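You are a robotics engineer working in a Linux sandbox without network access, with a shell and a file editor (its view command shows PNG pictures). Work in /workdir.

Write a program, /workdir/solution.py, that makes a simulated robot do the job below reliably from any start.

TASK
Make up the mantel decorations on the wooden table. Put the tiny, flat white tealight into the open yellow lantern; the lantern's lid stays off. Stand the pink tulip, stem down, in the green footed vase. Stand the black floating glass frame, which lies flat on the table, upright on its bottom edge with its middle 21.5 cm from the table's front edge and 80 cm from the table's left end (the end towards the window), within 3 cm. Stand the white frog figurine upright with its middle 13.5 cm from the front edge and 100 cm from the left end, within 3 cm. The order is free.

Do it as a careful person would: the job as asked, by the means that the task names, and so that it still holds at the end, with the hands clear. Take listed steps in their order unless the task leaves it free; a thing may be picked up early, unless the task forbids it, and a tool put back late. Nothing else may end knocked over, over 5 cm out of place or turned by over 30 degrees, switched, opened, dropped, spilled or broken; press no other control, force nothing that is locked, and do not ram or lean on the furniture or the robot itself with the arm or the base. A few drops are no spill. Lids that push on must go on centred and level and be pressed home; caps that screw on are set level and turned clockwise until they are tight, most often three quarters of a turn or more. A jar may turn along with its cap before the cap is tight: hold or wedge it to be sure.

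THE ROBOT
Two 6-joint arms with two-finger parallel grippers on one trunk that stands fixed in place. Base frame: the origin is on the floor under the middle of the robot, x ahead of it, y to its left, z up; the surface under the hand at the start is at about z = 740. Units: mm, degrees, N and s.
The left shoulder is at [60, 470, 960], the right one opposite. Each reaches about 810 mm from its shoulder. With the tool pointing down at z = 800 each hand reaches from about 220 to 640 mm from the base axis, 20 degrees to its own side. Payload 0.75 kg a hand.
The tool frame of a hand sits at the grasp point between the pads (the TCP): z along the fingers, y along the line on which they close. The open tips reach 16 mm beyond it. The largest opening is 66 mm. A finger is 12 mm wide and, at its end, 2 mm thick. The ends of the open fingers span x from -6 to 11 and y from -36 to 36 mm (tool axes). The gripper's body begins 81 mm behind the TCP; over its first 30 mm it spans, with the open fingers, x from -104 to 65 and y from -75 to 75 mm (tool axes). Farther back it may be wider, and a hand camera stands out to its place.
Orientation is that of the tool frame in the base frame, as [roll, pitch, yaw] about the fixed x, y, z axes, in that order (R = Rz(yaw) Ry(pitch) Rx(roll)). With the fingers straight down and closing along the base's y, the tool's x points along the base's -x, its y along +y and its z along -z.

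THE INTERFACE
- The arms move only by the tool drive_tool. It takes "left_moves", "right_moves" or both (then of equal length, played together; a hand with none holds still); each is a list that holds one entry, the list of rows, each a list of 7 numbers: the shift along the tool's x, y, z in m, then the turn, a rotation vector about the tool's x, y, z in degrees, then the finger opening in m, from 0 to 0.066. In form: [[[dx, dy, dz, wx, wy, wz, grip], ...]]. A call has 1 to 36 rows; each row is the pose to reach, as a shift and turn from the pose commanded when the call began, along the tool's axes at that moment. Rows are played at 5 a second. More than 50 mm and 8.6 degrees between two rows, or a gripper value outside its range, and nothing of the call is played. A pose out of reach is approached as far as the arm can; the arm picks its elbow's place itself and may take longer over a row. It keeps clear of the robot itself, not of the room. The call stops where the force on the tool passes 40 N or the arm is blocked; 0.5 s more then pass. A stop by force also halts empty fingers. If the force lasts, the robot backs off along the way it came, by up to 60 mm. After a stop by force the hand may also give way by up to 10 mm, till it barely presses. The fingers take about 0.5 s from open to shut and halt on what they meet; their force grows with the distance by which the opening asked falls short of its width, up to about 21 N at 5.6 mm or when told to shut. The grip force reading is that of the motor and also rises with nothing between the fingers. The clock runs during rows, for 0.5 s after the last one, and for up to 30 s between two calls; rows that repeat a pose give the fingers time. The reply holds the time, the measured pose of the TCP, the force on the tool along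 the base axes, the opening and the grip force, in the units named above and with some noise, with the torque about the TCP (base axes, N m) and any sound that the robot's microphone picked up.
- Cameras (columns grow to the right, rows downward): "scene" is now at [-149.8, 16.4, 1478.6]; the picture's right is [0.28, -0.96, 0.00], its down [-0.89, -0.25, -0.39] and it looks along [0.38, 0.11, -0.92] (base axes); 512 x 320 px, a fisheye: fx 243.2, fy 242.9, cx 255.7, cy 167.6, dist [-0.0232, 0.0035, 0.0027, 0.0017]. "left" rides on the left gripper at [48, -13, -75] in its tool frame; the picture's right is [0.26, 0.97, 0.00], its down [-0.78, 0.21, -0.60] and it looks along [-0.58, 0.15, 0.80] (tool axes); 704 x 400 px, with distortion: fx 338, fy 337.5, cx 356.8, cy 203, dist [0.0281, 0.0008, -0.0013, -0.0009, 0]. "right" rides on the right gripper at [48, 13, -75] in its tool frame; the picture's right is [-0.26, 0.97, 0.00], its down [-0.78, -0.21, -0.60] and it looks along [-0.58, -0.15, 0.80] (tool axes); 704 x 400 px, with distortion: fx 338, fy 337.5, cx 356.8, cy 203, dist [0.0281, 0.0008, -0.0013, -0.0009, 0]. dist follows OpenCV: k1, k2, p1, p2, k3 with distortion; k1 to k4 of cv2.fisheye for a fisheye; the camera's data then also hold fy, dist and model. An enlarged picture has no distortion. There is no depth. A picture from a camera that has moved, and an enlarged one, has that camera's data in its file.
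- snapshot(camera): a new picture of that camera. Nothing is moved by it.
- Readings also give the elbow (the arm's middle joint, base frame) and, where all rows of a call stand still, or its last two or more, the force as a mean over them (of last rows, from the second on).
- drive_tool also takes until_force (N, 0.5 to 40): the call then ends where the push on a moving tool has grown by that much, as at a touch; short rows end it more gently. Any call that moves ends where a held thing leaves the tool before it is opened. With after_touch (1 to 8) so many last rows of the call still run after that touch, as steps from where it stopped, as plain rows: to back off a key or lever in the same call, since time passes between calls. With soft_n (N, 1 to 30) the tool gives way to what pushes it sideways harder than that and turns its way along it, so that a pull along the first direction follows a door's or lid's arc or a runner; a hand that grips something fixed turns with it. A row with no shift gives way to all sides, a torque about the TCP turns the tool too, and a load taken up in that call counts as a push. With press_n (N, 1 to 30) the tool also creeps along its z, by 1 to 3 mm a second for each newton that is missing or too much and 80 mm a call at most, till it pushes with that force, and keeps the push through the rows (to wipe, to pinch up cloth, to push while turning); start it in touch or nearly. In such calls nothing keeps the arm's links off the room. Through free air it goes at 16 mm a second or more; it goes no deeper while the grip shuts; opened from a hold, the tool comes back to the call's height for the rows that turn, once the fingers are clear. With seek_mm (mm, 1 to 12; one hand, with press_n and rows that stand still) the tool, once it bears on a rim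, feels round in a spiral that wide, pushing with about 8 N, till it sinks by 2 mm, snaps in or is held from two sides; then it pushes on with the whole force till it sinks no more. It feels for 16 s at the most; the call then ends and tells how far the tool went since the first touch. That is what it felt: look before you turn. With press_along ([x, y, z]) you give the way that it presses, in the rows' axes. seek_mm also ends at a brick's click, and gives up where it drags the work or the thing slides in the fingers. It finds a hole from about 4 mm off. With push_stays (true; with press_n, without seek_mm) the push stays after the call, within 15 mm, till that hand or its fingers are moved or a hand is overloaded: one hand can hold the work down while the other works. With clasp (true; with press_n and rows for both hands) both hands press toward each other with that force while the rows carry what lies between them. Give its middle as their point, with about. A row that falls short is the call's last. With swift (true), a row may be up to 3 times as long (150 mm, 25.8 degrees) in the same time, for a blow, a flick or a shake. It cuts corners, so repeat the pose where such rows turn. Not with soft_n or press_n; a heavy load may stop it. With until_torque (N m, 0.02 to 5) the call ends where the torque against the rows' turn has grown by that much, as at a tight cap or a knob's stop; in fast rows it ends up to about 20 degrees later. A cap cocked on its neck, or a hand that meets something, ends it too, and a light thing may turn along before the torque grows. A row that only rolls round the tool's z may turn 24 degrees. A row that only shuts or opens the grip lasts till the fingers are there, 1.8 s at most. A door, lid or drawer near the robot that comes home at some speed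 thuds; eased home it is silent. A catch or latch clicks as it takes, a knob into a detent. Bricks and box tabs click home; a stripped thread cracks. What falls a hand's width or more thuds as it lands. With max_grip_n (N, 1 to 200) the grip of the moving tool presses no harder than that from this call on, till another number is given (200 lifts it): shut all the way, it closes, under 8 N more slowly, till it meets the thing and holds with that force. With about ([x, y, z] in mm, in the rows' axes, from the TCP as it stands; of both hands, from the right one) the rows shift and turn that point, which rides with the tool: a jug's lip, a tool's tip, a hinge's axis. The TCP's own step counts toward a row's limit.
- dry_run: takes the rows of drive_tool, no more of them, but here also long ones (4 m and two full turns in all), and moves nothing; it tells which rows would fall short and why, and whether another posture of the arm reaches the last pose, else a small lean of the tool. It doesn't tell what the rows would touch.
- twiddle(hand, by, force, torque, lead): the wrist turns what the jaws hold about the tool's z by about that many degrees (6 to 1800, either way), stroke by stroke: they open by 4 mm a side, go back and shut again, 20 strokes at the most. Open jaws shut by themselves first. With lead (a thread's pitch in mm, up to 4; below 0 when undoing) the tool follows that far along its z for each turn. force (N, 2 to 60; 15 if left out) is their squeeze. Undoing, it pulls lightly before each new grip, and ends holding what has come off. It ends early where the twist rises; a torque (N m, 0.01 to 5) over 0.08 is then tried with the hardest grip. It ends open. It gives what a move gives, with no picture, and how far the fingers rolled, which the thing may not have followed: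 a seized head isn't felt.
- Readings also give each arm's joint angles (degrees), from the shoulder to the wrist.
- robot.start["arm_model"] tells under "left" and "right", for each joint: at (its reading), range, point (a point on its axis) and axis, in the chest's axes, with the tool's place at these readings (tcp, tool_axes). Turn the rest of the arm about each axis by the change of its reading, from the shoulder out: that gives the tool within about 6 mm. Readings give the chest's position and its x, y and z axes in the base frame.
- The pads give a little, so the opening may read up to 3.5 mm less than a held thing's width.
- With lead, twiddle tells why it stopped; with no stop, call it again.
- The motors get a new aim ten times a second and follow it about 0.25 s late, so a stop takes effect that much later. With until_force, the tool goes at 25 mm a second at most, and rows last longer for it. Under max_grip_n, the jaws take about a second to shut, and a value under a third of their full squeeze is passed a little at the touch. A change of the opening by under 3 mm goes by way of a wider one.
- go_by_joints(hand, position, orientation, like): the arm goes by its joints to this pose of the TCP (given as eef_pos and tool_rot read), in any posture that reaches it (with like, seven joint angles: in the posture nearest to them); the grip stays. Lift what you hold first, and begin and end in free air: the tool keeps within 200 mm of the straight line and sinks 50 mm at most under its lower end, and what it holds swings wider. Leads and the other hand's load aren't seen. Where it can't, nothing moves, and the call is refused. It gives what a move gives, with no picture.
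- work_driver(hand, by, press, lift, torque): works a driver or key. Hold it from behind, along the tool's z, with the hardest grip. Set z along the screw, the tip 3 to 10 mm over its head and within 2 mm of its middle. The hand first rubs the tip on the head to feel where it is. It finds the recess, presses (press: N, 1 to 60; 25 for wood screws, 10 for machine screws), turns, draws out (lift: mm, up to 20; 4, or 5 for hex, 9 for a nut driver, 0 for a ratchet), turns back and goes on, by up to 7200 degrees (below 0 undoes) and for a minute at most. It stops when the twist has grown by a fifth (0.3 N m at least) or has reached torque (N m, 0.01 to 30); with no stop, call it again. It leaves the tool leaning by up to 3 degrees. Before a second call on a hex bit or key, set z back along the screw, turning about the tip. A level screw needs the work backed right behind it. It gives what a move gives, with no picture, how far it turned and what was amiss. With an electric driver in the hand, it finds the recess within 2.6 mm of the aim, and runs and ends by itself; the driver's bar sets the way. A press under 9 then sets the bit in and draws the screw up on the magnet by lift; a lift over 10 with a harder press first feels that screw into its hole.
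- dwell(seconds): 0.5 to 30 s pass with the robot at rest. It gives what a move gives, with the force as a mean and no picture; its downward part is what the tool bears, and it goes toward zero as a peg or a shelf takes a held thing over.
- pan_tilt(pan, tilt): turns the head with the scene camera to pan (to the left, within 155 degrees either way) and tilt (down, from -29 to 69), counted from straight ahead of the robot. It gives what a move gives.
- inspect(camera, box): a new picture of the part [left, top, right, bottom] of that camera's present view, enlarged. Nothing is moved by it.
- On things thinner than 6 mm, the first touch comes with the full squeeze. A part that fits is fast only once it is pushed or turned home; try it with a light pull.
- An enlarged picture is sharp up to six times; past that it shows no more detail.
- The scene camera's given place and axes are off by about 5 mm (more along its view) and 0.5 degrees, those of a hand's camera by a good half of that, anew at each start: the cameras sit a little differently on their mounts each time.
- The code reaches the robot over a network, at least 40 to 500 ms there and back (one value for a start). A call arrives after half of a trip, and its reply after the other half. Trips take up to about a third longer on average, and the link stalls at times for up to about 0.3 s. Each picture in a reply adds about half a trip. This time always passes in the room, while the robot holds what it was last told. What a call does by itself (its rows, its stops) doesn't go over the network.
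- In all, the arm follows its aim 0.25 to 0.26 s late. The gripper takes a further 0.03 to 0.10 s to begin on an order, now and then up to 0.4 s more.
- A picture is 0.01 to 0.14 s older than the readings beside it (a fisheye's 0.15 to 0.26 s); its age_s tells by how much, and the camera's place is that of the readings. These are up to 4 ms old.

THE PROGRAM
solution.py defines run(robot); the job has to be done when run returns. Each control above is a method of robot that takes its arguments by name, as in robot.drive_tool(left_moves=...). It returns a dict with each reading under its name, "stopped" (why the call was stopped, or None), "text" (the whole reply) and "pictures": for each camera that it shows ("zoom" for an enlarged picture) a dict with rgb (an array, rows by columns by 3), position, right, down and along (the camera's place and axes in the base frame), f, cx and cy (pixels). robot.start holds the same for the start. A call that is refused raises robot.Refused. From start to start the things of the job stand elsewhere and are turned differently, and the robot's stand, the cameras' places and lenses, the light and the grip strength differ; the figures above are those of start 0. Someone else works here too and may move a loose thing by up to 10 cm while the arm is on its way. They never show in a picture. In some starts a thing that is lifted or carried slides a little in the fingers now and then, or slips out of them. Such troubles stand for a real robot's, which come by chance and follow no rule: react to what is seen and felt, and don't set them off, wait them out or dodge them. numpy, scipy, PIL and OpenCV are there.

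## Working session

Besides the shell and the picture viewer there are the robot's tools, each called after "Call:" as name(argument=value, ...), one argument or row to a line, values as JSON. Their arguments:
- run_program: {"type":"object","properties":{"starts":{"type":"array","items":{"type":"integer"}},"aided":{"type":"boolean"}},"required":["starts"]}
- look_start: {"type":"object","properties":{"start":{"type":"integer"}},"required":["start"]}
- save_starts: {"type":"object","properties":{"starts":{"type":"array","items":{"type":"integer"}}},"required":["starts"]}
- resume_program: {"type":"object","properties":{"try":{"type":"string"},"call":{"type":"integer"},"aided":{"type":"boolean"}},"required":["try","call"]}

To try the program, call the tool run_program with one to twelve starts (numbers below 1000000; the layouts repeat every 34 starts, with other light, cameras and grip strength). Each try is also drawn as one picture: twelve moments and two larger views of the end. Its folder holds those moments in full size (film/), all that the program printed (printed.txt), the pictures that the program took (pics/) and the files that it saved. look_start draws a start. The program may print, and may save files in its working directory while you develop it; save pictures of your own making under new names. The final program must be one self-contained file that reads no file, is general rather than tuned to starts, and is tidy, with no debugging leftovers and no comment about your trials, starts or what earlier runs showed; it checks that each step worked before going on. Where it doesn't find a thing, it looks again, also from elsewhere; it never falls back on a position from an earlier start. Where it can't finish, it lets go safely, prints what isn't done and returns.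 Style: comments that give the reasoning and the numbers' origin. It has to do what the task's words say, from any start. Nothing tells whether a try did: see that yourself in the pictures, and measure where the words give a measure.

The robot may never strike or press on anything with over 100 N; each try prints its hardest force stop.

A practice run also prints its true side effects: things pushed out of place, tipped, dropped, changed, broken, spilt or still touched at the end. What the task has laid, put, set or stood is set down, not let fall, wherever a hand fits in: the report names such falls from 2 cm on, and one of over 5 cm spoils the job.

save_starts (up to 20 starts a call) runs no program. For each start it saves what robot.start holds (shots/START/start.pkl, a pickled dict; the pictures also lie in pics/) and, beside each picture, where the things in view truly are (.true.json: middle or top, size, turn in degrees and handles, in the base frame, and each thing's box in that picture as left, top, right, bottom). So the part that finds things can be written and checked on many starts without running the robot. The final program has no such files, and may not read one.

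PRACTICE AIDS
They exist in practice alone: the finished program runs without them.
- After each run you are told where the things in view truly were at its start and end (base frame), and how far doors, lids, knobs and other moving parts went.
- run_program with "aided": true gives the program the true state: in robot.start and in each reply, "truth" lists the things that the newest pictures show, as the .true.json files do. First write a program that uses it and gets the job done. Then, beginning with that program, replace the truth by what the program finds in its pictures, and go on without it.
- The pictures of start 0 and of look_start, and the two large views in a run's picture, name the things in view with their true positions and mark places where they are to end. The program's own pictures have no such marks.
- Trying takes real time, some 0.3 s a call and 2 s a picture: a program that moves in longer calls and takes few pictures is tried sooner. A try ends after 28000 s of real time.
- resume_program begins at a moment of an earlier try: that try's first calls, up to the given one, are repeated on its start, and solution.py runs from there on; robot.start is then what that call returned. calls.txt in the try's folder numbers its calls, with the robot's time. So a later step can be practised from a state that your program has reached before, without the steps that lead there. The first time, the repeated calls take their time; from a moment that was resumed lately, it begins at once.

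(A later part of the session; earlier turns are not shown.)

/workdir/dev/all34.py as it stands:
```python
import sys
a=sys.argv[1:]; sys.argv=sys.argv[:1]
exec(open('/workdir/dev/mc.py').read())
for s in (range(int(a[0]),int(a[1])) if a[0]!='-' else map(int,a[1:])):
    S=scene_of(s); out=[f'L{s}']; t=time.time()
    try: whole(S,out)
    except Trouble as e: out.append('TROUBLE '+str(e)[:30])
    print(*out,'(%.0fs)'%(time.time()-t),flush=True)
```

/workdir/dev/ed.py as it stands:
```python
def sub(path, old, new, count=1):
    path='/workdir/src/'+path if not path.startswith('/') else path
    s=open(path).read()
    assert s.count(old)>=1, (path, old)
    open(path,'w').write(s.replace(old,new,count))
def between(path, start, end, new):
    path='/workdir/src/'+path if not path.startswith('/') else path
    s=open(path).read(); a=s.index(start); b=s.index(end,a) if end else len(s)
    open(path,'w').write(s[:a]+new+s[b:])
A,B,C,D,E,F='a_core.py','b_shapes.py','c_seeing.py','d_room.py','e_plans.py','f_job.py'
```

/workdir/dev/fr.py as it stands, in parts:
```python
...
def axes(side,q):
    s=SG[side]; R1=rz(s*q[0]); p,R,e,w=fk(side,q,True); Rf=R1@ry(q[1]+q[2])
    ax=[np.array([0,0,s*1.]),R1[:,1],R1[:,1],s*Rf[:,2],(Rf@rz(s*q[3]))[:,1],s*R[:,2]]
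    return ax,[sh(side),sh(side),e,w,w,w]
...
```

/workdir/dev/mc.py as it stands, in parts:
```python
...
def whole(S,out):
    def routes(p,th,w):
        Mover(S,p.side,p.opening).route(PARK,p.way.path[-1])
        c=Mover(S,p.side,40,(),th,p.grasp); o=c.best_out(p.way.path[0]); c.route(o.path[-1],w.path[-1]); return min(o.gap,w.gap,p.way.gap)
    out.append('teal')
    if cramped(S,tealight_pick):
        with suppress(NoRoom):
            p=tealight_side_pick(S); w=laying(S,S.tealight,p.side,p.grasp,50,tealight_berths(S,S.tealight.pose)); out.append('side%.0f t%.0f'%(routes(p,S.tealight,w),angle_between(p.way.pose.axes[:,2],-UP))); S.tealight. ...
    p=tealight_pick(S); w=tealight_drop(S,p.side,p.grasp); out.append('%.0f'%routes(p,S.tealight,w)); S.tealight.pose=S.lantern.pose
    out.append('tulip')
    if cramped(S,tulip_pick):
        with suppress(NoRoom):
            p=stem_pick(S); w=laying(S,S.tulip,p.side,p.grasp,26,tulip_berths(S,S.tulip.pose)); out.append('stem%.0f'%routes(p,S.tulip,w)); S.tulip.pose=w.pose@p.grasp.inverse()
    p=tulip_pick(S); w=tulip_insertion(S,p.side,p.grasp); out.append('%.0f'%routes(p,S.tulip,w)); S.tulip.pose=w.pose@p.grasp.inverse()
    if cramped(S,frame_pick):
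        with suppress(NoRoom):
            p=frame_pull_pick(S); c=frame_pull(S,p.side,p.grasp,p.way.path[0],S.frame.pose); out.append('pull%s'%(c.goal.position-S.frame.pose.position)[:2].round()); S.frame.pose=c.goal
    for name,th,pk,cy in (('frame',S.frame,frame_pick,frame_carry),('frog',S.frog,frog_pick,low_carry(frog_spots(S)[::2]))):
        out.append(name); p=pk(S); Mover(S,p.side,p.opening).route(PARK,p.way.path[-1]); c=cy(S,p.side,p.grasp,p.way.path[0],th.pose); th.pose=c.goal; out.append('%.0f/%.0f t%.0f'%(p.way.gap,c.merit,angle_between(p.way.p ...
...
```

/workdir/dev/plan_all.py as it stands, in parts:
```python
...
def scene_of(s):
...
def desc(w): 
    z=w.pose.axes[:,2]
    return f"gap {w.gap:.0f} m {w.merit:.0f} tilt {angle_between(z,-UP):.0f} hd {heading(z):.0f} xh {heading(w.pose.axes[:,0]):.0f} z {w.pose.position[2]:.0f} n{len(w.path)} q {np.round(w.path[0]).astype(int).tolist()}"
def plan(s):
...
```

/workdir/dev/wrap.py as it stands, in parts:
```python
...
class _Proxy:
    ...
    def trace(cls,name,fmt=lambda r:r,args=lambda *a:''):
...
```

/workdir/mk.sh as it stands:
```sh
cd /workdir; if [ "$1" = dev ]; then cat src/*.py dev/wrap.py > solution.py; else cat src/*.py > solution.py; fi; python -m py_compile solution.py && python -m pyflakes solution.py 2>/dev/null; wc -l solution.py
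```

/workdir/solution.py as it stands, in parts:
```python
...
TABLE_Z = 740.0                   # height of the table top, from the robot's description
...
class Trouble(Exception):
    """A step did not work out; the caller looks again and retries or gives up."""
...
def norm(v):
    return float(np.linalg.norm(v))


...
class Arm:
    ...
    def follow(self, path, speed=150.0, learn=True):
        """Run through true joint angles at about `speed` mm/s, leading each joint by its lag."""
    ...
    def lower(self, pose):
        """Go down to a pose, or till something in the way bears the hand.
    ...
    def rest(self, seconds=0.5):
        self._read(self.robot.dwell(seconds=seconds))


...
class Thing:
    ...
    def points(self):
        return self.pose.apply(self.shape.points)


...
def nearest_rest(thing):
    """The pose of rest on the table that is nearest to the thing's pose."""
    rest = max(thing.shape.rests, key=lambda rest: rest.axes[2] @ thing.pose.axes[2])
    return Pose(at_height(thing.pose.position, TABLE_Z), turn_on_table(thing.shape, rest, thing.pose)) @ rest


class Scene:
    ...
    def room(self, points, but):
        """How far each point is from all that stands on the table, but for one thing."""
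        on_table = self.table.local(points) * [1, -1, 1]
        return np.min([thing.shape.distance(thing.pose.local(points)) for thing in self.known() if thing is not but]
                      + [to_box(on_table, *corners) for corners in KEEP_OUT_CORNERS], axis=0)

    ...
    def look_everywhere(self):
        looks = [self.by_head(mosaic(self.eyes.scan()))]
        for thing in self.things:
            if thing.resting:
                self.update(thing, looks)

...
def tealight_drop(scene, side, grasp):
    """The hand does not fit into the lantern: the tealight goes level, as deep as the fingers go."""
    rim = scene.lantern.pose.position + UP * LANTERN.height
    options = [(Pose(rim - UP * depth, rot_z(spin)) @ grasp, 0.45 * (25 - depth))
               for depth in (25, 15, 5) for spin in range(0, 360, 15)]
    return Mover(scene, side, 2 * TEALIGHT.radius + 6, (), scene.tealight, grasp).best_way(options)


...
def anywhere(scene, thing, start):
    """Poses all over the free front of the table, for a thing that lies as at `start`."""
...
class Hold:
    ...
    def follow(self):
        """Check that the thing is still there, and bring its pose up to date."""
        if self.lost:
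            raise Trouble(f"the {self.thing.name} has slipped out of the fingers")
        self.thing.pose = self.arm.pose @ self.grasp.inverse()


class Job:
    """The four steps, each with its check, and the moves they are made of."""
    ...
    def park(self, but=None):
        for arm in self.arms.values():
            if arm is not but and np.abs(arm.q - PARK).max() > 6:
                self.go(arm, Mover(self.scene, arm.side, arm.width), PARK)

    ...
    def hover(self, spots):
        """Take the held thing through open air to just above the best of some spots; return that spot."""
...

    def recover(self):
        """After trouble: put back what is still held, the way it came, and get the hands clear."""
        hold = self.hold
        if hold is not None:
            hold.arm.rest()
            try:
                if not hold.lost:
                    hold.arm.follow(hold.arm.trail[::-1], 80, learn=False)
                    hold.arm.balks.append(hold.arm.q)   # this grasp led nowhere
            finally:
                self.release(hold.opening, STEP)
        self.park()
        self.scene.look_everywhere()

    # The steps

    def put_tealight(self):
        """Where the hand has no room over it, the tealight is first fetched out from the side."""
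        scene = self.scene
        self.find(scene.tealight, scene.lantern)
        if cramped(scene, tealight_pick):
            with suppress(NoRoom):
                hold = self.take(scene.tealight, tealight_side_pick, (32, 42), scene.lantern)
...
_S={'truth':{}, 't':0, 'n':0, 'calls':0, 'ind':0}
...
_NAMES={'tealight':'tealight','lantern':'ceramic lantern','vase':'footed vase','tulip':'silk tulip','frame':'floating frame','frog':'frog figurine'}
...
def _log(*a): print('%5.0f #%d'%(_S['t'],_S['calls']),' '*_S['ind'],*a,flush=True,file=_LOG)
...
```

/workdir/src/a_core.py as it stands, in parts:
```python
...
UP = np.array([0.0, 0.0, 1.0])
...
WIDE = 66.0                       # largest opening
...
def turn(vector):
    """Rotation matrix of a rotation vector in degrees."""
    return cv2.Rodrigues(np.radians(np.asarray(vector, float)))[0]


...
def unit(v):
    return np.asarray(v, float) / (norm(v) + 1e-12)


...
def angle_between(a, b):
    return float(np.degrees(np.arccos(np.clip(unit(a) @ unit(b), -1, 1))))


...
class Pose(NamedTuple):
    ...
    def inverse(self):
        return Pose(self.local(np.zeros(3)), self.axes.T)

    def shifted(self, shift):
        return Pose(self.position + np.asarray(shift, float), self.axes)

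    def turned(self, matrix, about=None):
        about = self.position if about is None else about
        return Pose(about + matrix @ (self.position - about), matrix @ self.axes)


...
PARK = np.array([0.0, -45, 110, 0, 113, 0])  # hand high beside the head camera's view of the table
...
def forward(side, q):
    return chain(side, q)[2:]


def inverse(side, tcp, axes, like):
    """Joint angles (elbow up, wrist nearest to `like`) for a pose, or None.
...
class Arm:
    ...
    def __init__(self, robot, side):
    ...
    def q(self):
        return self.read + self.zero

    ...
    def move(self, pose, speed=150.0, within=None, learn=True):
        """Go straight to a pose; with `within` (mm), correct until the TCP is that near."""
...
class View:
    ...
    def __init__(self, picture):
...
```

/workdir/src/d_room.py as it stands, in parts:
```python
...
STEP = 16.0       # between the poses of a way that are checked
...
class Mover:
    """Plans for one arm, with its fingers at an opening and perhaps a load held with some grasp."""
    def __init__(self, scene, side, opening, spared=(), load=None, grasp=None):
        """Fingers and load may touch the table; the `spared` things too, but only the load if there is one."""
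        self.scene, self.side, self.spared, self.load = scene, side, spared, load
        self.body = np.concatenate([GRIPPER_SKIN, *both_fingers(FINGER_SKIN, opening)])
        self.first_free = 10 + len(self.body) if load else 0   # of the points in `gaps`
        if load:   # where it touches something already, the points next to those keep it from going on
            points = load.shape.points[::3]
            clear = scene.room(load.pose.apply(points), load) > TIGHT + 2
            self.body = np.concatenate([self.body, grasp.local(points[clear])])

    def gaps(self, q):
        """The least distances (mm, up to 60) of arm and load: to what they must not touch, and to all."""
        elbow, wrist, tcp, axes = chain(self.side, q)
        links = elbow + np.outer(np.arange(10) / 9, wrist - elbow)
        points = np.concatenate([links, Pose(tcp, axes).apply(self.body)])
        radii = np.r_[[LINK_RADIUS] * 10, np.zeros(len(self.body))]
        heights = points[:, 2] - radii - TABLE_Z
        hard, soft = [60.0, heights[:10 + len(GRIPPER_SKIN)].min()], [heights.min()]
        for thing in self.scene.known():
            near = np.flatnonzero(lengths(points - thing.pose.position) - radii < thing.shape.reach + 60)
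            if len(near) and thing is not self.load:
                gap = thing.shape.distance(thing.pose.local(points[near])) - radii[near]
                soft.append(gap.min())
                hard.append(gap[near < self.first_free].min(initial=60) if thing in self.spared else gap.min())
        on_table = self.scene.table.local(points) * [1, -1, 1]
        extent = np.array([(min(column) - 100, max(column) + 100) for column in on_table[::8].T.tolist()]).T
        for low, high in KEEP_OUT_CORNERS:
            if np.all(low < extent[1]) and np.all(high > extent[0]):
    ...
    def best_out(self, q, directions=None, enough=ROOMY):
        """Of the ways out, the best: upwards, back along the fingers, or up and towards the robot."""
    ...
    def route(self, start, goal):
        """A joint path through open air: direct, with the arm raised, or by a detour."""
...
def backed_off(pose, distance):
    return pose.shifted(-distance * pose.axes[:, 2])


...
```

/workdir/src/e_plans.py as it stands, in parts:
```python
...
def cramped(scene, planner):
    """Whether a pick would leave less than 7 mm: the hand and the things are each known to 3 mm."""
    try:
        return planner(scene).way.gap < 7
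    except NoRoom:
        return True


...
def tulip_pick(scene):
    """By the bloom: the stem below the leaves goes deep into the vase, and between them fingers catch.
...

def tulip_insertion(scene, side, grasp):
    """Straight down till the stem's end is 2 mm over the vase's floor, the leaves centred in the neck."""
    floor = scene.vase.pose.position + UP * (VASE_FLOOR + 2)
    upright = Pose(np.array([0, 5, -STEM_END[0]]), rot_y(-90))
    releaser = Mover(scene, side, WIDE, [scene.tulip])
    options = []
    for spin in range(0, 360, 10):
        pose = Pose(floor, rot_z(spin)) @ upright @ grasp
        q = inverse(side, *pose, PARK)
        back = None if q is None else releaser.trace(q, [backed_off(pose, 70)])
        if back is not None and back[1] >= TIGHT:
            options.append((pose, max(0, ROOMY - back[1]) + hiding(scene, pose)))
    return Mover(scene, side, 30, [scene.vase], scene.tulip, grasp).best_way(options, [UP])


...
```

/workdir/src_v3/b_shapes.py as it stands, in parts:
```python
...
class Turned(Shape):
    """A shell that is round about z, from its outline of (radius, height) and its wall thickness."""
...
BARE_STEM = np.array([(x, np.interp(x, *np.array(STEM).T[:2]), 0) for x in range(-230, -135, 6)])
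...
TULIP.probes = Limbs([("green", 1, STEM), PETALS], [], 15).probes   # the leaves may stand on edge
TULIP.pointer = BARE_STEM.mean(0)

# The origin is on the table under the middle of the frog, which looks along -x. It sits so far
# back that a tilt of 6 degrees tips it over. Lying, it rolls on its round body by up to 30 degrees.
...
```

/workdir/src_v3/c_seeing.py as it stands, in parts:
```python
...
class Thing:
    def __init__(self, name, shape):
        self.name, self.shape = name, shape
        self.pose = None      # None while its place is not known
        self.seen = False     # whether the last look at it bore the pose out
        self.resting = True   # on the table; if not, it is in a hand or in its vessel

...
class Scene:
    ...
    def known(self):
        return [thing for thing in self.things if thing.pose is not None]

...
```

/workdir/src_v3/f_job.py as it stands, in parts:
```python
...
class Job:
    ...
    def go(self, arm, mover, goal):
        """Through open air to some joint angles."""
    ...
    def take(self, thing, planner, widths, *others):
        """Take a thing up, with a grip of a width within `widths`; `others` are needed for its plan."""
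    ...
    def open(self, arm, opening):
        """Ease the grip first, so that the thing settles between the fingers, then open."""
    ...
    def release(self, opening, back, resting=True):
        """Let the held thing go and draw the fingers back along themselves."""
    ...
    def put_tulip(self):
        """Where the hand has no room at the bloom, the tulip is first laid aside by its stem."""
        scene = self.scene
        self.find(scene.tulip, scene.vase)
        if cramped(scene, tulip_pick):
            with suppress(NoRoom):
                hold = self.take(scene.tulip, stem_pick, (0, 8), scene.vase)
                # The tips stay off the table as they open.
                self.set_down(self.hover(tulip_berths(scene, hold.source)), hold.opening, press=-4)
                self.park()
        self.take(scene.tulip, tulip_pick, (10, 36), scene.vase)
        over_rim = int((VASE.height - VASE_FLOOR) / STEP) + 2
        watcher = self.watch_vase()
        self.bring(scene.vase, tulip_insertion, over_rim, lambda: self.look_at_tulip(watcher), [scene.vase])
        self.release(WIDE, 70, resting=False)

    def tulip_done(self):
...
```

```bash
cd /workdir; cat > /tmp/e.py <<'EOF'
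exec(open('/workdir/dev/ed.py').read())
sub(B,'''TULIP.pointer = BARE_STEM.mean(0)
''','''TULIP.pointer = BARE_STEM.mean(0)
SWAY = Turned("pink", [(35, 176), (85, 280), (0, 290)])   # all it can sweep as it leans in the vase, by 20 degrees
''')
sub(C,'''    def __init__(self, name, shape):
        self.name, self.shape = name, shape
        self.pose = None      # None while its place is not known
''','''    def __init__(self, name, shape, pose=None):
        self.name, self.shape = name, shape
        self.pose = pose      # None while its place is not known
''')
sub(D,'''        self.scene, self.side, self.spared, self.load = scene, side, spared, load
''','''        self.scene, self.side, self.spared, self.load = scene, side, spared, load
        self.shunned = []   # obstacles besides the scene's things
''')
sub(D,"for thing in self.scene.known():\n            near","for thing in self.scene.known() + self.shunned:\n            near")
sub(E,"releaser.trace(q, [backed_off(pose, 70)])","releaser.trace(q, off_the_bloom(pose))")
sub(E,'''def tulip_insertion(''','''def off_the_bloom(tool):
    """Back, then up: the tulip may lean after the fingers, and a sideways push on it would lever the vase over."""
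    back = backed_off(tool, 70)
    return [back, back.shifted(70 * UP)]


def tulip_insertion(''')
sub(F,'''        self.take(scene.tulip, tulip_pick, (10, 36), scene.vase)
''','''        arm = self.take(scene.tulip, tulip_pick, (10, 36), scene.vase).arm
''')
sub(F,'''        self.release(WIDE, 70, resting=False)
''','''        way_off = off_the_bloom(arm.pose)
        self.release(WIDE, STEP, resting=False)
        for pose in way_off:
            arm.move(pose, 50, learn=False)
        mover = Mover(scene, arm.side, WIDE)
        mover.shunned = [Thing("leaning tulip", SWAY, scene.vase.pose)]
        self.go(arm, mover, PARK)
''')
sub('/workdir/dev/mc.py','''S.tulip.pose=w.pose@p.grasp.inverse()
    if cramped(S,frame_pick)''','''S.tulip.pose=w.pose@p.grasp.inverse()
    m=Mover(S,p.side,WIDE); q=m.trace(w.path[0],off_the_bloom(w.pose))[0][-1]; m.shunned=[Thing('s',SWAY,S.vase.pose)]; g0=m.gaps(q)[1]
    if g0<30: o=m.best_out(q); q=o.path[-1]; out.append('sway%.0f/%.0f n%d'%(g0,o.gap,len(o.path)))
    m.route(q,PARK)
    if cramped(S,frame_pick)''')
EOF
python /tmp/e.py; sh mk.sh;  (python dev/all34.py 0 17 > /tmp/a1.txt & python dev/all34.py 17 34 > /tmp/a2.txt; wait); cat /tmp/a1.txt /tmp/a2.txt
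```

```text
2246 solution.py
L0 teal 15 tulip 13 sway11/21 n28 frame 18/11 t0 frog 18/14 t0 (12s)
L1 teal 15 tulip 8 sway21/35 n2 frame 18/16 t0 frog 18/13 t0 (14s)
L2 teal 18 tulip stem7 18 frame 18/14 t20 frog 18/13 t0 (11s)
L3 teal 15 tulip stem7 18 frame 18/16 t0 frog 18/13 t0 (9s)
L4 teal 15 tulip stem7 18 frame 18/14 t20 frog 18/13 t0 (14s)
L5 teal 15 tulip 13 sway11/23 n4 frame 18/16 t10 frog 18/14 t0 (13s)
L6 teal 18 tulip 12 sway11/24 n6 frame 18/15 t10 frog 18/14 t0 (9s)
L7 teal 18 tulip 13 sway11/26 n4 frame 18/15 t10 frog 18/13 t0 (8s)
L8 teal 15 tulip 9 sway13/26 n15 frame 18/15 t10 frog 18/13 t0 (10s)
L9 teal 15 tulip 13 sway11/26 n4 frame 18/14 t20 frog 18/13 t0 (8s)
L10 teal 18 tulip stem7 18 frame 18/16 t0 frog 18/14 t0 (10s)
L11 teal 18 tulip stem7 18 frame 18/15 t20 frog 18/13 t0 (12s)
L12 teal 15 tulip 13 sway13/26 n4 frame 18/15 t20 frog 18/14 t0 (13s)
L13 teal 18 tulip 13 sway12/24 n4 frame 18/16 t0 frog 18/13 t0 (13s)
L14 teal 18 tulip stem11 18 frame 18/16 t0 frog 18/13 t0 (11s)
L15 teal 18 tulip 13 sway11/23 n3 frame 18/15 t10 frog 18/13 t0 (8s)
L16 teal 18 tulip stem11 18 frame 18/11 t0 frog 18/14 t0 (11s)
L17 teal 16 tulip 13 sway11/23 n14 frame 18/16 t0 frog 18/13 t0 (10s)
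L18 teal 18 tulip 13 sway13/26 n4 frame 18/16 t0 frog 18/13 t0 (7s)
L19 teal 14 tulip 13 sway11/23 n4 frame 18/12 t0 frog 18/13 t0 (10s)
L20 teal 10 tulip 13 sway11/23 n4 frame 18/16 t10 frog 18/13 t0 (8s)
L21 teal 18 tulip 9 sway28/41 n3 frame 18/15 t10 frog 18/13 t0 (5s)
L22 teal 18 tulip 13 sway11/23 n4 frame 18/16 t0 frog 18/14 t0 (11s)
L23 teal 18 tulip 13 sway13/26 n4 frame 18/14 t20 frog 18/13 t0 (11s)
L24 teal 18 tulip 13 sway11/23 n4 frame 18/16 t0 frog 18/14 t0 (15s)
L25 teal 18 tulip 13 sway11/23 n4 frame 18/16 t0 frog 18/14 t0 (8s)
L26 teal 18 tulip stem7 18 frame 18/10 t0 frog 18/13 t0 (17s)
L27 teal 15 tulip 13 sway11/23 n4 frame 18/14 t20 frog 18/13 t0 (11s)
L28 teal 18 tulip 13 sway11/23 n4 frame 18/16 t0 frog 18/13 t0 (11s)
L29 teal 15 tulip 13 sway11/23 n4 frame 18/15 t10 frog 18/13 t0 (10s)
L30 teal 15 tulip stem7 18 frame 18/16 t0 frog 18/13 t0 (14s)
L31 teal 15 tulip 13 sway11/23 n4 frame 18/14 t0 frog 18/14 t0 (8s)
L32 teal 18 tulip stem7 18 frame 18/16 t0 frog 18/13 t0 (11s)
L33 teal 15 tulip 13 sway12/24 n2 frame 18/16 t0 frog 18/13 t0 (13s)
```

```bash
cd /workdir; cat > /tmp/t3.py <<'EOF'
exec(open('/workdir/dev/plan_all.py').read().split('def plan(s)')[0])
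for rise in (0,32,48,70):
  def off_the_bloom(tool):
    back=backed_off(tool,70); return [back,back.shifted(rise*UP)]
  for s in (1,11,14,0):
    S=scene_of(s); S.tealight.pose=S.lantern.pose
    try:
        p=tulip_pick(S); w=tulip_insertion(S,p.side,p.grasp); S.tulip.pose=w.pose@p.grasp.inverse()
        m=Mover(S,p.side,WIDE); path,g=m.trace(w.path[0],off_the_bloom(w.pose)); q=path[-1]; m.shunned=[Thing('s',SWAY,S.vase.pose)]; o=m.best_out(q)
        print(rise,s,'pick gap %.0f'%p.way.gap,desc(w),'end q',q.round(),'g %.0f'%m.gaps(q)[1],'out',round(o.gap),len(o.path),unit(forward('left',o.path[-1])[0]-forward('left',q)[0]))
    except NoRoom: print(rise,s,'noroom')
EOF
python /tmp/t3.py
```

```text
0 1 pick gap 16 gap 18 m 14 tilt 107 hd -60 xh 120 z 1002 n13 q [-47, 16, 149, 78, 111, 16] end q [-62.  23. 143.  63. 114.  13.] g 0 out 4 6 [-0.5  0.8 -0.3]
0 11 pick gap 16 gap 18 m 16 tilt 107 hd -45 xh 132 z 1000 n13 q [-62, 19, 141, 80, 112, 22] end q [-75.  26. 134.  67. 116.  20.] g 0 out 14 4 [-0.7  0.7 -0.3]
0 14 pick gap 15 gap 18 m 16 tilt 107 hd -75 xh 102 z 1000 n13 q [-36, 18, 144, 76, 113, 19] end q [-49.  25. 137.  62. 116.  17.] g 0 out 14 3 [-0.3  0.9 -0.3]
0 0 pick gap 17 gap 18 m 14 tilt 107 hd -80 xh -80 z 1002 n13 q [-21, 33, 109, 92, 110, -140] end q [ -30.   38.  104.   85.  116. -140.] g 0 out 9 3 [-0.2  0.9 -0.3]
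32 1 pick gap 16 gap 18 m 14 tilt 107 hd -60 xh 120 z 1002 n13 q [-47, 16, 149, 78, 111, 16] end q [-62.  15. 144.  66. 117.  20.] g 0 out 1 2 [0. 0. 1.]
32 11 pick gap 16 gap 18 m 16 tilt 107 hd -45 xh 132 z 1000 n13 q [-62, 19, 141, 80, 112, 22] end q [-75.  19. 135.  70. 118.  26.] g 0 out 60 1 [0. 0. 0.]
32 14 pick gap 13 gap 18 m 16 tilt 107 hd -75 xh 102 z 993 n13 q [-36, 20, 144, 75, 112, 17] end q [-49.  20. 137.  64. 119.  22.] g 0 out 60 1 [0. 0. 0.]
32 0 pick gap 17 gap 18 m 14 tilt 107 hd -80 xh -80 z 1002 n13 q [-21, 33, 109, 92, 110, -140] end q [ -30.   34.  104.   87.  116. -135.] g 0 out 0 28 [-0.3  0.   1. ]
48 1 pick gap 16 gap 18 m 14 tilt 107 hd -60 xh 120 z 1002 n13 q [-47, 16, 149, 78, 111, 16] end q [-62.  11. 144.  68. 119.  24.] g 1 out 60 1 [0. 0. 0.]
48 11 pick gap 5 gap 18 m 14 tilt 97 hd -30 xh -30 z 1002 n13 q [-66, 6, 151, 88, 99, -156] end q [ -83.   -2.  146.   75.  109. -146.] g 8 out 22 5 [0. 0. 1.]
48 14 pick gap 7 gap 18 m 16 tilt 97 hd -68 xh 109 z 995 n13 q [-39, 9, 148, 77, 103, 23] end q [-54.   4. 141.  67. 114.  33.] g 3 out 16 4 [-0. -0.  1.]
48 0 pick gap 17 gap 18 m 14 tilt 107 hd -80 xh -80 z 1002 n13 q [-21, 33, 109, 92, 110, -140] end q [ -30.   31.  104.   88.  116. -133.] g 1 out 7 26 [-0.3  0.   1. ]
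70 1 pick gap 8 gap 18 m 16 tilt 97 hd -60 xh 120 z 995 n13 q [-49, 9, 149, 75, 104, 22] end q [-64.  -1. 140.  67. 117.  37.] g 21 out 35 2 [0. 0. 1.]
70 11 pick gap 5 gap 18 m 14 tilt 97 hd -30 xh -30 z 1002 n13 q [-66, 6, 151, 88, 99, -156] end q [ -83.   -6.  145.   77.  111. -140.] g 27 out 35 4 [0. 0. 1.]
70 14 pick gap 7 gap 18 m 16 tilt 97 hd -68 xh 109 z 995 n13 q [-39, 9, 148, 77, 103, 23] end q [-54.  -1. 140.  69. 116.  38.] g 22 out 37 3 [0. 0. 1.]
70 0 pick gap 17 gap 18 m 14 tilt 107 hd -80 xh -80 z 1002 n13 q [-21, 33, 109, 92, 110, -140] end q [ -30.   29.  104.   90.  116. -129.] g 11 out 21 28 [-0.4 -0.   0.9]
```

```bash
cd /workdir; cat > /tmp/e.py <<'EOF'
exec(open('/workdir/dev/ed.py').read())
between(E,'def off_the_bloom','def tulip_insertion','''def off_the_bloom(tool):
    """Back, then up: the tulip may lean after the fingers, and a sideways push on it would lever the vase over.

    Fingers that point upwards come level on the way, or the wrist would meet its stop.
    """
    back, along = backed_off(tool, 70), tool.axes[:, 2]
    return [back, back.shifted(70 * UP).turned(turn(np.cross(UP, along) * max(0, 90 - angle_between(along, UP))))]


''')
EOF
python /tmp/e.py; sh mk.sh;  (python dev/all34.py 0 17 > /tmp/a1.txt & python dev/all34.py 17 34 > /tmp/a2.txt; wait); cat /tmp/a1.txt /tmp/a2.txt | cut -c1-60
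```

```text
2249 solution.py
L0 teal 15 tulip 13 sway17/32 n3 frame 18/11 t0 frog 18/14 t
L1 teal 15 tulip 13 sway17/32 n3 frame 18/16 t0 frog 18/13 t
L2 teal 18 tulip stem7 18 frame 18/14 t20 frog 18/13 t0 (12s
L3 teal 15 tulip stem7 18 frame 18/16 t0 frog 18/13 t0 (13s)
L4 teal 15 tulip stem7 18 frame 18/14 t20 frog 18/13 t0 (15s
L5 teal 15 tulip 13 sway17/32 n3 frame 18/16 t10 frog 18/14 
L6 teal 18 tulip 12 sway17/32 n3 frame 18/15 t10 frog 18/14 
L7 teal 18 tulip 13 sway17/32 n3 frame 18/15 t10 frog 18/13 
L8 teal 15 tulip 9 sway18/33 n3 frame 18/15 t10 frog 18/13 t
L9 teal 15 tulip 13 sway17/32 n3 frame 18/14 t20 frog 18/13 
L10 teal 18 tulip stem7 18 frame 18/16 t0 frog 18/14 t0 (9s)
L11 teal 18 tulip 13 sway18/33 n3 frame 18/15 t20 frog 18/13
L12 teal 15 tulip 13 sway18/33 n3 frame 18/15 t20 frog 18/14
L13 teal 18 tulip 13 sway17/32 n3 frame 18/16 t0 frog 18/13 
L14 teal 18 tulip 13 sway18/33 n3 frame 18/16 t0 frog 18/13 
L15 teal 18 tulip 13 sway17/32 n3 frame 18/15 t10 frog 18/13
L16 teal 18 tulip stem11 18 frame 18/11 t0 frog 18/14 t0 (14
L17 teal 16 tulip 13 sway17/32 n3 frame 18/16 t0 frog 18/13 
L18 teal 18 tulip 13 sway18/33 n3 frame 18/16 t0 frog 18/13 
L19 teal 14 tulip 13 sway17/32 n3 frame 18/12 t0 frog 18/13 
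L20 teal 10 tulip 13 sway17/32 n3 frame 18/16 t10 frog 18/13
L21 teal 18 tulip 9 sway30/45 n3 frame 18/15 t10 frog 18/13 
L22 teal 18 tulip 13 sway17/32 n3 frame 18/16 t0 frog 18/14 
L23 teal 18 tulip 13 sway18/33 n3 frame 18/14 t20 frog 18/13
L24 teal 18 tulip 13 sway17/32 n3 frame 18/16 t0 frog 18/14 
L25 teal 18 tulip 13 sway17/32 n3 frame 18/16 t0 frog 18/14 
L26 teal 18 tulip stem7 18 frame 18/10 t0 frog 18/13 t0 (13s
L27 teal 15 tulip 13 sway17/32 n3 frame 18/14 t20 frog 18/13
L28 teal 18 tulip 13 sway17/32 n3 frame 18/16 t0 frog 18/13 
L29 teal 15 tulip 13 sway17/32 n3 frame 18/15 t10 frog 18/13
L30 teal 15 tulip stem7 18 frame 18/16 t0 frog 18/13 t0 (11s
L31 teal 15 tulip 13 sway17/32 n3 frame 18/14 t0 frog 18/14 
L32 teal 18 tulip stem7 18 frame 18/16 t0 frog 18/13 t0 (11s
L33 teal 15 tulip 13 sway17/32 n3 frame 18/16 t0 frog 18/13 
```

```bash
cd /workdir; grep -H "truth footed\|truth ceramic\|STOPPED\|TROUBLE" runs/03[5-9]_*/log.txt runs/040*/log.txt | sed 's/runs.//; s/.log.txt//' | cut -c1-150 | grep -v "put_.* TROUBLE\|come_in TROUBLE"; grep -H "SOUND" runs/03[5-9]_*/log.txt runs/040*/log.txt | cut -d: -f1 | uniq -c | awk '$1>1'
```

```text
035_start119:  409 #186   take TROUBLE the frog has tipped over
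035_start122:  194 #76   take TROUBLE the left arm fell short of its aim
035_start122:  235 #105   take TROUBLE the left arm fell short of its aim
035_start122:  273 #132   take TROUBLE the left arm fell short of its aim
035_start122:  312 #160   take TROUBLE the left arm fell short of its aim
035_start122:  536 #294   take TROUBLE the left arm fell short of its aim
035_start122:  574 #321   take TROUBLE the left arm fell short of its aim
035_start122:  613 #349   take TROUBLE the left arm fell short of its aim
035_start122:  665 #386   take TROUBLE the left arm fell short of its aim
035_start122:  704 #413   take TROUBLE the left arm fell short of its aim
035_start126:  347 #165   STOPPED drive_tool stopped in row 20 (right hand): the held thing left the tool; the commanded pose is now the measured one
037_start131:  408 #188   take TROUBLE the frog has tipped over
037_start133:  179 #64       truth footed vase [410.0, 460.0, 828.0] -> [457.0, 436.0, 828.0] yaw -92.0 tilt 0
038_start201:  414 #165   STOPPED drive_tool stopped in row 12 (right hand): the held thing left the tool; the commanded pose is now the measured one
038_start202:  430 #204   take TROUBLE the frog has tipped over
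038_start206:  393 #192   STOPPED drive_tool stopped in row 17 (right hand): the held thing left the tool; the commanded pose is now the measured one
038_start206:  402 #208   take TROUBLE no hand has room to take the frame to its place
038_start206:  402 #220   take TROUBLE no hand has room to take the frame to its place
038_start206:  402 #232   take TROUBLE no hand has room to take the frame to its place
038_start206:  402 #245   take TROUBLE no hand has room to take the frog to its place
038_start206:  402 #257   take TROUBLE no hand has room to take the frog to its place
038_start206:  402 #269   take TROUBLE no hand has room to take the frog to its place
038_start206:  402 #281   take TROUBLE no hand has room to take the frog to its place
038_start206:  613 #306   take TROUBLE no hand has room to take the frame to its place
038_start206:  613 #318   take TROUBLE no hand has room to take the frame to its place
038_start206:  613 #330   take TROUBLE no hand has room to take the frame to its place
038_start206:  613 #343   take TROUBLE no hand has room to take the frog to its place
038_start206:  613 #355   take TROUBLE no hand has room to take the frog to its place
038_start206:  613 #367   take TROUBLE no hand has room to take the frog to its place
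038_start206:  779 #392   take TROUBLE no hand has room to take the frame to its place
038_start206:  779 #404   take TROUBLE no hand has room to take the frame to its place
038_start206:  779 #417   take TROUBLE no hand has room to take the frog to its place
038_start206:  779 #429   take TROUBLE no hand has room to take the frog to its place
038_start207:  221 #83   take TROUBLE the fingers closed to 0 mm: that is not the tealight
038_start211:  388 #169   STOPPED drive_tool stopped in row 9 (right hand): the held thing left the tool; the commanded pose is now the measured one
039_start202:  420 #192    look_at_tulip TROUBLE the tulip is not seen in the fingers
040_start219:  374 #189   take TROUBLE the frog has tipped over
040_start220:  430 #193      truth footed vase [421.0, 394.0, 828.0] -> [415.0, 394.0, 828.0] yaw -142.0 tilt 0
040_start222:  199 #85   take TROUBLE the fingers closed to 0 mm: that is not the tealight
040_start224:  140 #65   take TROUBLE no hand has room to take the tealight to its place
```

```bash
cd /workdir; head -24 runs/040_start224/log.txt | cut -c1-160; grep -h "come_in" runs/040*/log.txt | grep "True" | awk '{for(i=1;i<=NF;i++) if($i=="gap") print $(i-1), $(i+1)}' | sort | uniq -c
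```

```text
  140 #51  calib rms 0.34 n14 [ 0.7  2.9 -4.1 -0.4  0.1  0.4] [(array([ 0.4, -0.2,  0.6, -2.7,  0.8,  3.7]), array([-3.2, -0.3, -0.2])), (array([ 0.6,  0.2, -0.
  140 #51  table [196.4 800.6] 0.60 true [205. 800.]
  140 #61     upd lantern seen err [-4.1  4.1] moved 0 yaw 0
  140 #61     upd vase seen err [-6.5  4.5] moved 0 yaw 0
  140 #61     upd frame seen err [-0.3  4.7] moved 0 yaw -90
  140 #61     upd frog seen err [5.4 4.9] moved 0 yaw 2
  140 #61     upd tulip seen err [2.2 4.9] moved 0 yaw 2
  140 #61     upd tealight seen err [-3.9  5. ] moved 0 yaw 0
  140 #61  tealight_done  -> False (0s)
  140 #65   take TROUBLE no hand has room to take the tealight to its place
  194 #79    come_in tealight gap 6 tilt 0 n6 q[-1, 10, 153, 0, 17, 44] miss [-2.5 -1.1 -0.6] F [-4.3  0.2  7.4] -> True (21s)
  195 #80   take  -> left w 36.2 grasp [-0.5  0.2 17.8] (42s)
  199 #81      held tealight in tool [-1.2 -6.1  9.4] tilt 0 w 36.2 z 917
  204 #82      held tealight in tool [-3.2 -1.7  9.1] tilt 1 w 36.2 z 1020
  213 #92   come_in lantern gap 17 tilt 0 n5 q[49, 8, 99, 0, 73, 4] miss [ 0.5 -0.2 -0.1] F [ 2.4 -2.9  7.8] -> True (24s)
  214 #93   SOUND heard: thud
  214 #93      truth tealight [316.0, 173.0, 948.0] -> [316.0, 174.0, 753.0] yaw 35.0 tilt 0
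  219 #96  put_tealight  -> None (125s)
  227 #100   look_down  -> True (11s)
  227 #100  tealight_done  -> True (14s)
  227 #100  tulip_done  -> False (0s)
  251 #110        upd tulip seen err [-1.1  4. ] moved 4 yaw 1
  263 #119    come_in tulip gap 17 tilt 20 n9 q[25, 29, 116, -28, 19, -129] miss [-3.  -1.8  0.2] F [-9.9  4.9  6.9] -> True (26s)
  264 #120       truth silk tulip [366.0, 309.0, 751.0] -> [367.0, 309.0, 754.0] yaw -90.0 tilt 89
     12 frame 18
     13 frog 18
      3 lantern 15
      2 lantern 16
      6 lantern 17
      1 lantern 18
      1 tealight 14
      1 tealight 16
      1 tealight 17
      9 tealight 18
      1 tealight 6
      2 tulip 13
      2 tulip 14
      1 tulip 15
      1 tulip 17
      9 tulip 18
      1 vase 11
      2 vase 17
      9 vase 18
```

```bash
cd /workdir; cat > /tmp/e.py <<'EOF'
exec(open('/workdir/dev/ed.py').read())
sub(E,'''"""The hand does not fit into the lantern: the tealight goes level, as deep as the fingers go."""''',
 '''"""The hand does not fit into the lantern: the tealight is let go level, as far in as leaves the fingers room."""''')
between(F,'    def recover(self):','    # The steps','''    def put_back(self):
        """Return the held thing the way it came; if that is barred in mid-air, set it on a free spot nearby."""
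        hold, arm, thing = self.hold, self.hold.arm, self.hold.thing
        try:
            arm.follow(arm.trail[::-1], 80, learn=False)
            arm.balks.append(arm.q)   # this grasp led nowhere
        except Trouble:
            thing.pose = arm.pose @ hold.grasp.inverse()
            if not hold.lost and thing.points()[:, 2].min() > TABLE_Z + 15:
                spots = [(pose, 0.02 * norm(pose.position - thing.pose.position))
                         for pose in anywhere(self.scene, thing, nearest_rest(thing))]
                arm.lower(self.hover(spots) @ hold.grasp)

    def recover(self):
        """After trouble: put down what is still held, get the hands clear and look again."""
        hold = self.hold
        if hold is not None:
            hold.arm.rest()
            if not hold.lost:
                self.put_back()
            self.release(hold.opening, STEP)
        self.park()
        self.scene.look_everywhere()

''')
EOF
python /tmp/e.py; sh mk.sh dev; cat >> solution.py <<'EOF'

# forced: first bring of tealight and tulip fails, and the way back is barred at once
_seen=set(); _br=Job.bring; _pb=Job.put_back
def _bring(s,vessel,planner,halt,look,spared=()):
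    if vessel.name not in _seen:
        _seen.add(vessel.name); h=s.hold
        s.go(h.arm,h.mover(),planner(s.scene,h.arm.side,h.grasp).path[-1]); raise Trouble('forced')
    return _br(s,vessel,planner,halt,look,spared)
Job.bring=_bring
def _put_back(s):
    a=s.hold.arm
    def once(*x,**k): del a.follow; raise Trouble('barred')
    a.follow=once; _pb(s); _log('put back',s.hold.thing.name,_S['truth'].get(_NAMES[s.hold.thing.name]))
Job.put_back=_put_back
EOF
```

```text
2361 solution.py
```

Call:
run_program(
  starts=[220,217],
  aided=true,
)

```text
start 220: the program ran to its end; ended at 711 s after 363 calls; force stops 0; side effects: none; picture: runs/041_start220/film.png
truly, at the start (base frame, mm): tealight middle [277.0, 188.0, 748.0], turned -55.0 degrees; ceramic lantern middle [433.0, 152.0, 848.0], turned 71.0 degrees; silk tulip middle [416.0, 259.0, 751.0], turned -90.0 degrees; footed vase middle [421.0, 394.0, 828.0], turned -133.0 degrees; floating frame middle [404.0, -180.0, 755.0], turned 90.0 degrees; framing table top [575.0, -150.0, 740.0], turned -90.0 degrees; frog figurine middle [393.0, -340.0, 790.0], turned -90.0 degrees; glazed poppy photo middle [403.0, -180.0, 756.0], turned 90.0 degrees; floating frame pane middle [403.0, -180.0, 754.0], turned 90.0 degrees
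truly, at the end (base frame, mm): tealight middle [432.0, 153.0, 753.0], turned -39.0 degrees; ceramic lantern middle [433.0, 152.0, 848.0], turned 71.0 degrees; silk tulip middle [423.0, 411.0, 893.0], turned -164.0 degrees; footed vase middle [421.0, 394.0, 828.0], turned -133.0 degrees; floating frame middle [465.0, -53.0, 854.0], turned 89.0 degrees; frog figurine middle [389.0, -255.0, 790.0], turned -90.0 degrees
truly, parts that move: green candle key slides from 0 (shut) to 2 (open) mm: -0 at the start, -0 to -0 on the way, -0 at the end; cream candle key slides from 0 (shut) to 2 (open) mm: -0 at the start, -0 to -0 on the way, -0 at the end; minute hand turns from 0 (shut) to 360 (open) degrees: 0 at the start, 0 to 0 on the way, 0 at the end; second hand turns from 0 (shut) to 360 (open) degrees: -0 at the start, -0 to -0 on the way, -0 at the end; hour hand turns from 0 (shut) to 360 (open) degrees: -0 at the start, -0 to -0 on the way, -0 at the end; left framing table drawer slides from 0 (shut) to 685 (open) mm: 0 at the start, 0 to 0 on the way, 0 at the end; winding key turns from 0 (shut) to 360 (open) degrees: 0 at the start, 0 to 0 on the way, 0 at the end; right framing table drawer slides from 0 (shut) to 685 (open) mm: 0 at the start, 0 to 0 on the way, 0 at the end
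Putting the tealight into the lantern: forced.
Putting the tulip into the vase: forced.
All four decorations are in place.

start 217: the program ran to its end; ended at 344 s after 180 calls; force stops 0; side effects: tulip is still touched; picture: runs/041_start217/film.png
truly, at the start (base frame, mm): tealight middle [285.0, 371.0, 748.0], turned 40.0 degrees; ceramic lantern middle [470.0, 127.0, 848.0], turned 89.0 degrees; silk tulip middle [416.0, 259.0, 751.0], turned -90.0 degrees; footed vase middle [421.0, 423.0, 828.0], turned -13.0 degrees; floating frame middle [404.0, -180.0, 755.0], turned 90.0 degrees; framing table top [575.0, -150.0, 740.0], turned -90.0 degrees; frog figurine middle [317.0, -496.0, 790.0], turned -90.0 degrees; glazed poppy photo middle [403.0, -180.0, 756.0], turned 90.0 degrees; floating frame pane middle [403.0, -180.0, 754.0], turned 90.0 degrees
truly, at the end (base frame, mm): tealight middle [468.0, 126.0, 753.0], turned 48.0 degrees; ceramic lantern middle [470.0, 127.0, 848.0], turned 89.0 degrees; silk tulip middle [422.0, 426.0, 1088.0], turned -135.0 degrees; footed vase middle [421.0, 423.0, 828.0], turned -13.0 degrees; floating frame middle [404.0, -180.0, 755.0], turned 90.0 degrees; framing table top [575.0, -150.0, 740.0], turned -90.0 degrees; frog figurine middle [317.0, -496.0, 790.0], turned -90.0 degrees; top rail middle [630.0, -400.0, 957.0], turned 78.0 degrees; glazed beach photo middle [630.0, -400.0, 853.0], turned 78.0 degrees; top rail middle [507.0, -180.0, 755.0], turned 90.0 degrees; floating frame middle [630.0, -400.0, 854.0], turned 78.0 degrees; glazed poppy photo middle [403.0, -180.0, 756.0], turned 90.0 degrees; floating frame pane middle [403.0, -180.0, 754.0], turned 90.0 degrees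; flameless candle middle [600.0, 380.0, 806.0], turned -90.0 degrees
truly, parts that move: green candle key slides from 0 (shut) to 2 (open) mm: -0 at the start, -0 to -0 on the way, -0 at the end; cream candle key slides from 0 (shut) to 2 (open) mm: -0 at the start, -0 to -0 on the way, -0 at the end; minute hand turns from 0 (shut) to 360 (open) degrees: 0 at the start, 0 to 0 on the way, 0 at the end; second hand turns from 0 (shut) to 360 (open) degrees: -0 at the start, -0 to -0 on the way, -0 at the end; hour hand turns from 0 (shut) to 360 (open) degrees: -0 at the start, -0 to -0 on the way, -0 at the end; left framing table drawer slides from 0 (shut) to 685 (open) mm: 0 at the start, 0 to 0 on the way, 0 at the end
Putting the tealight into the lantern: forced.
Putting the tulip into the vase: forced.
Stopping: there is no room to set the tulip down.
Not done: putting the tulip into the vase; the frame upright at its place; the frog at its place.
```

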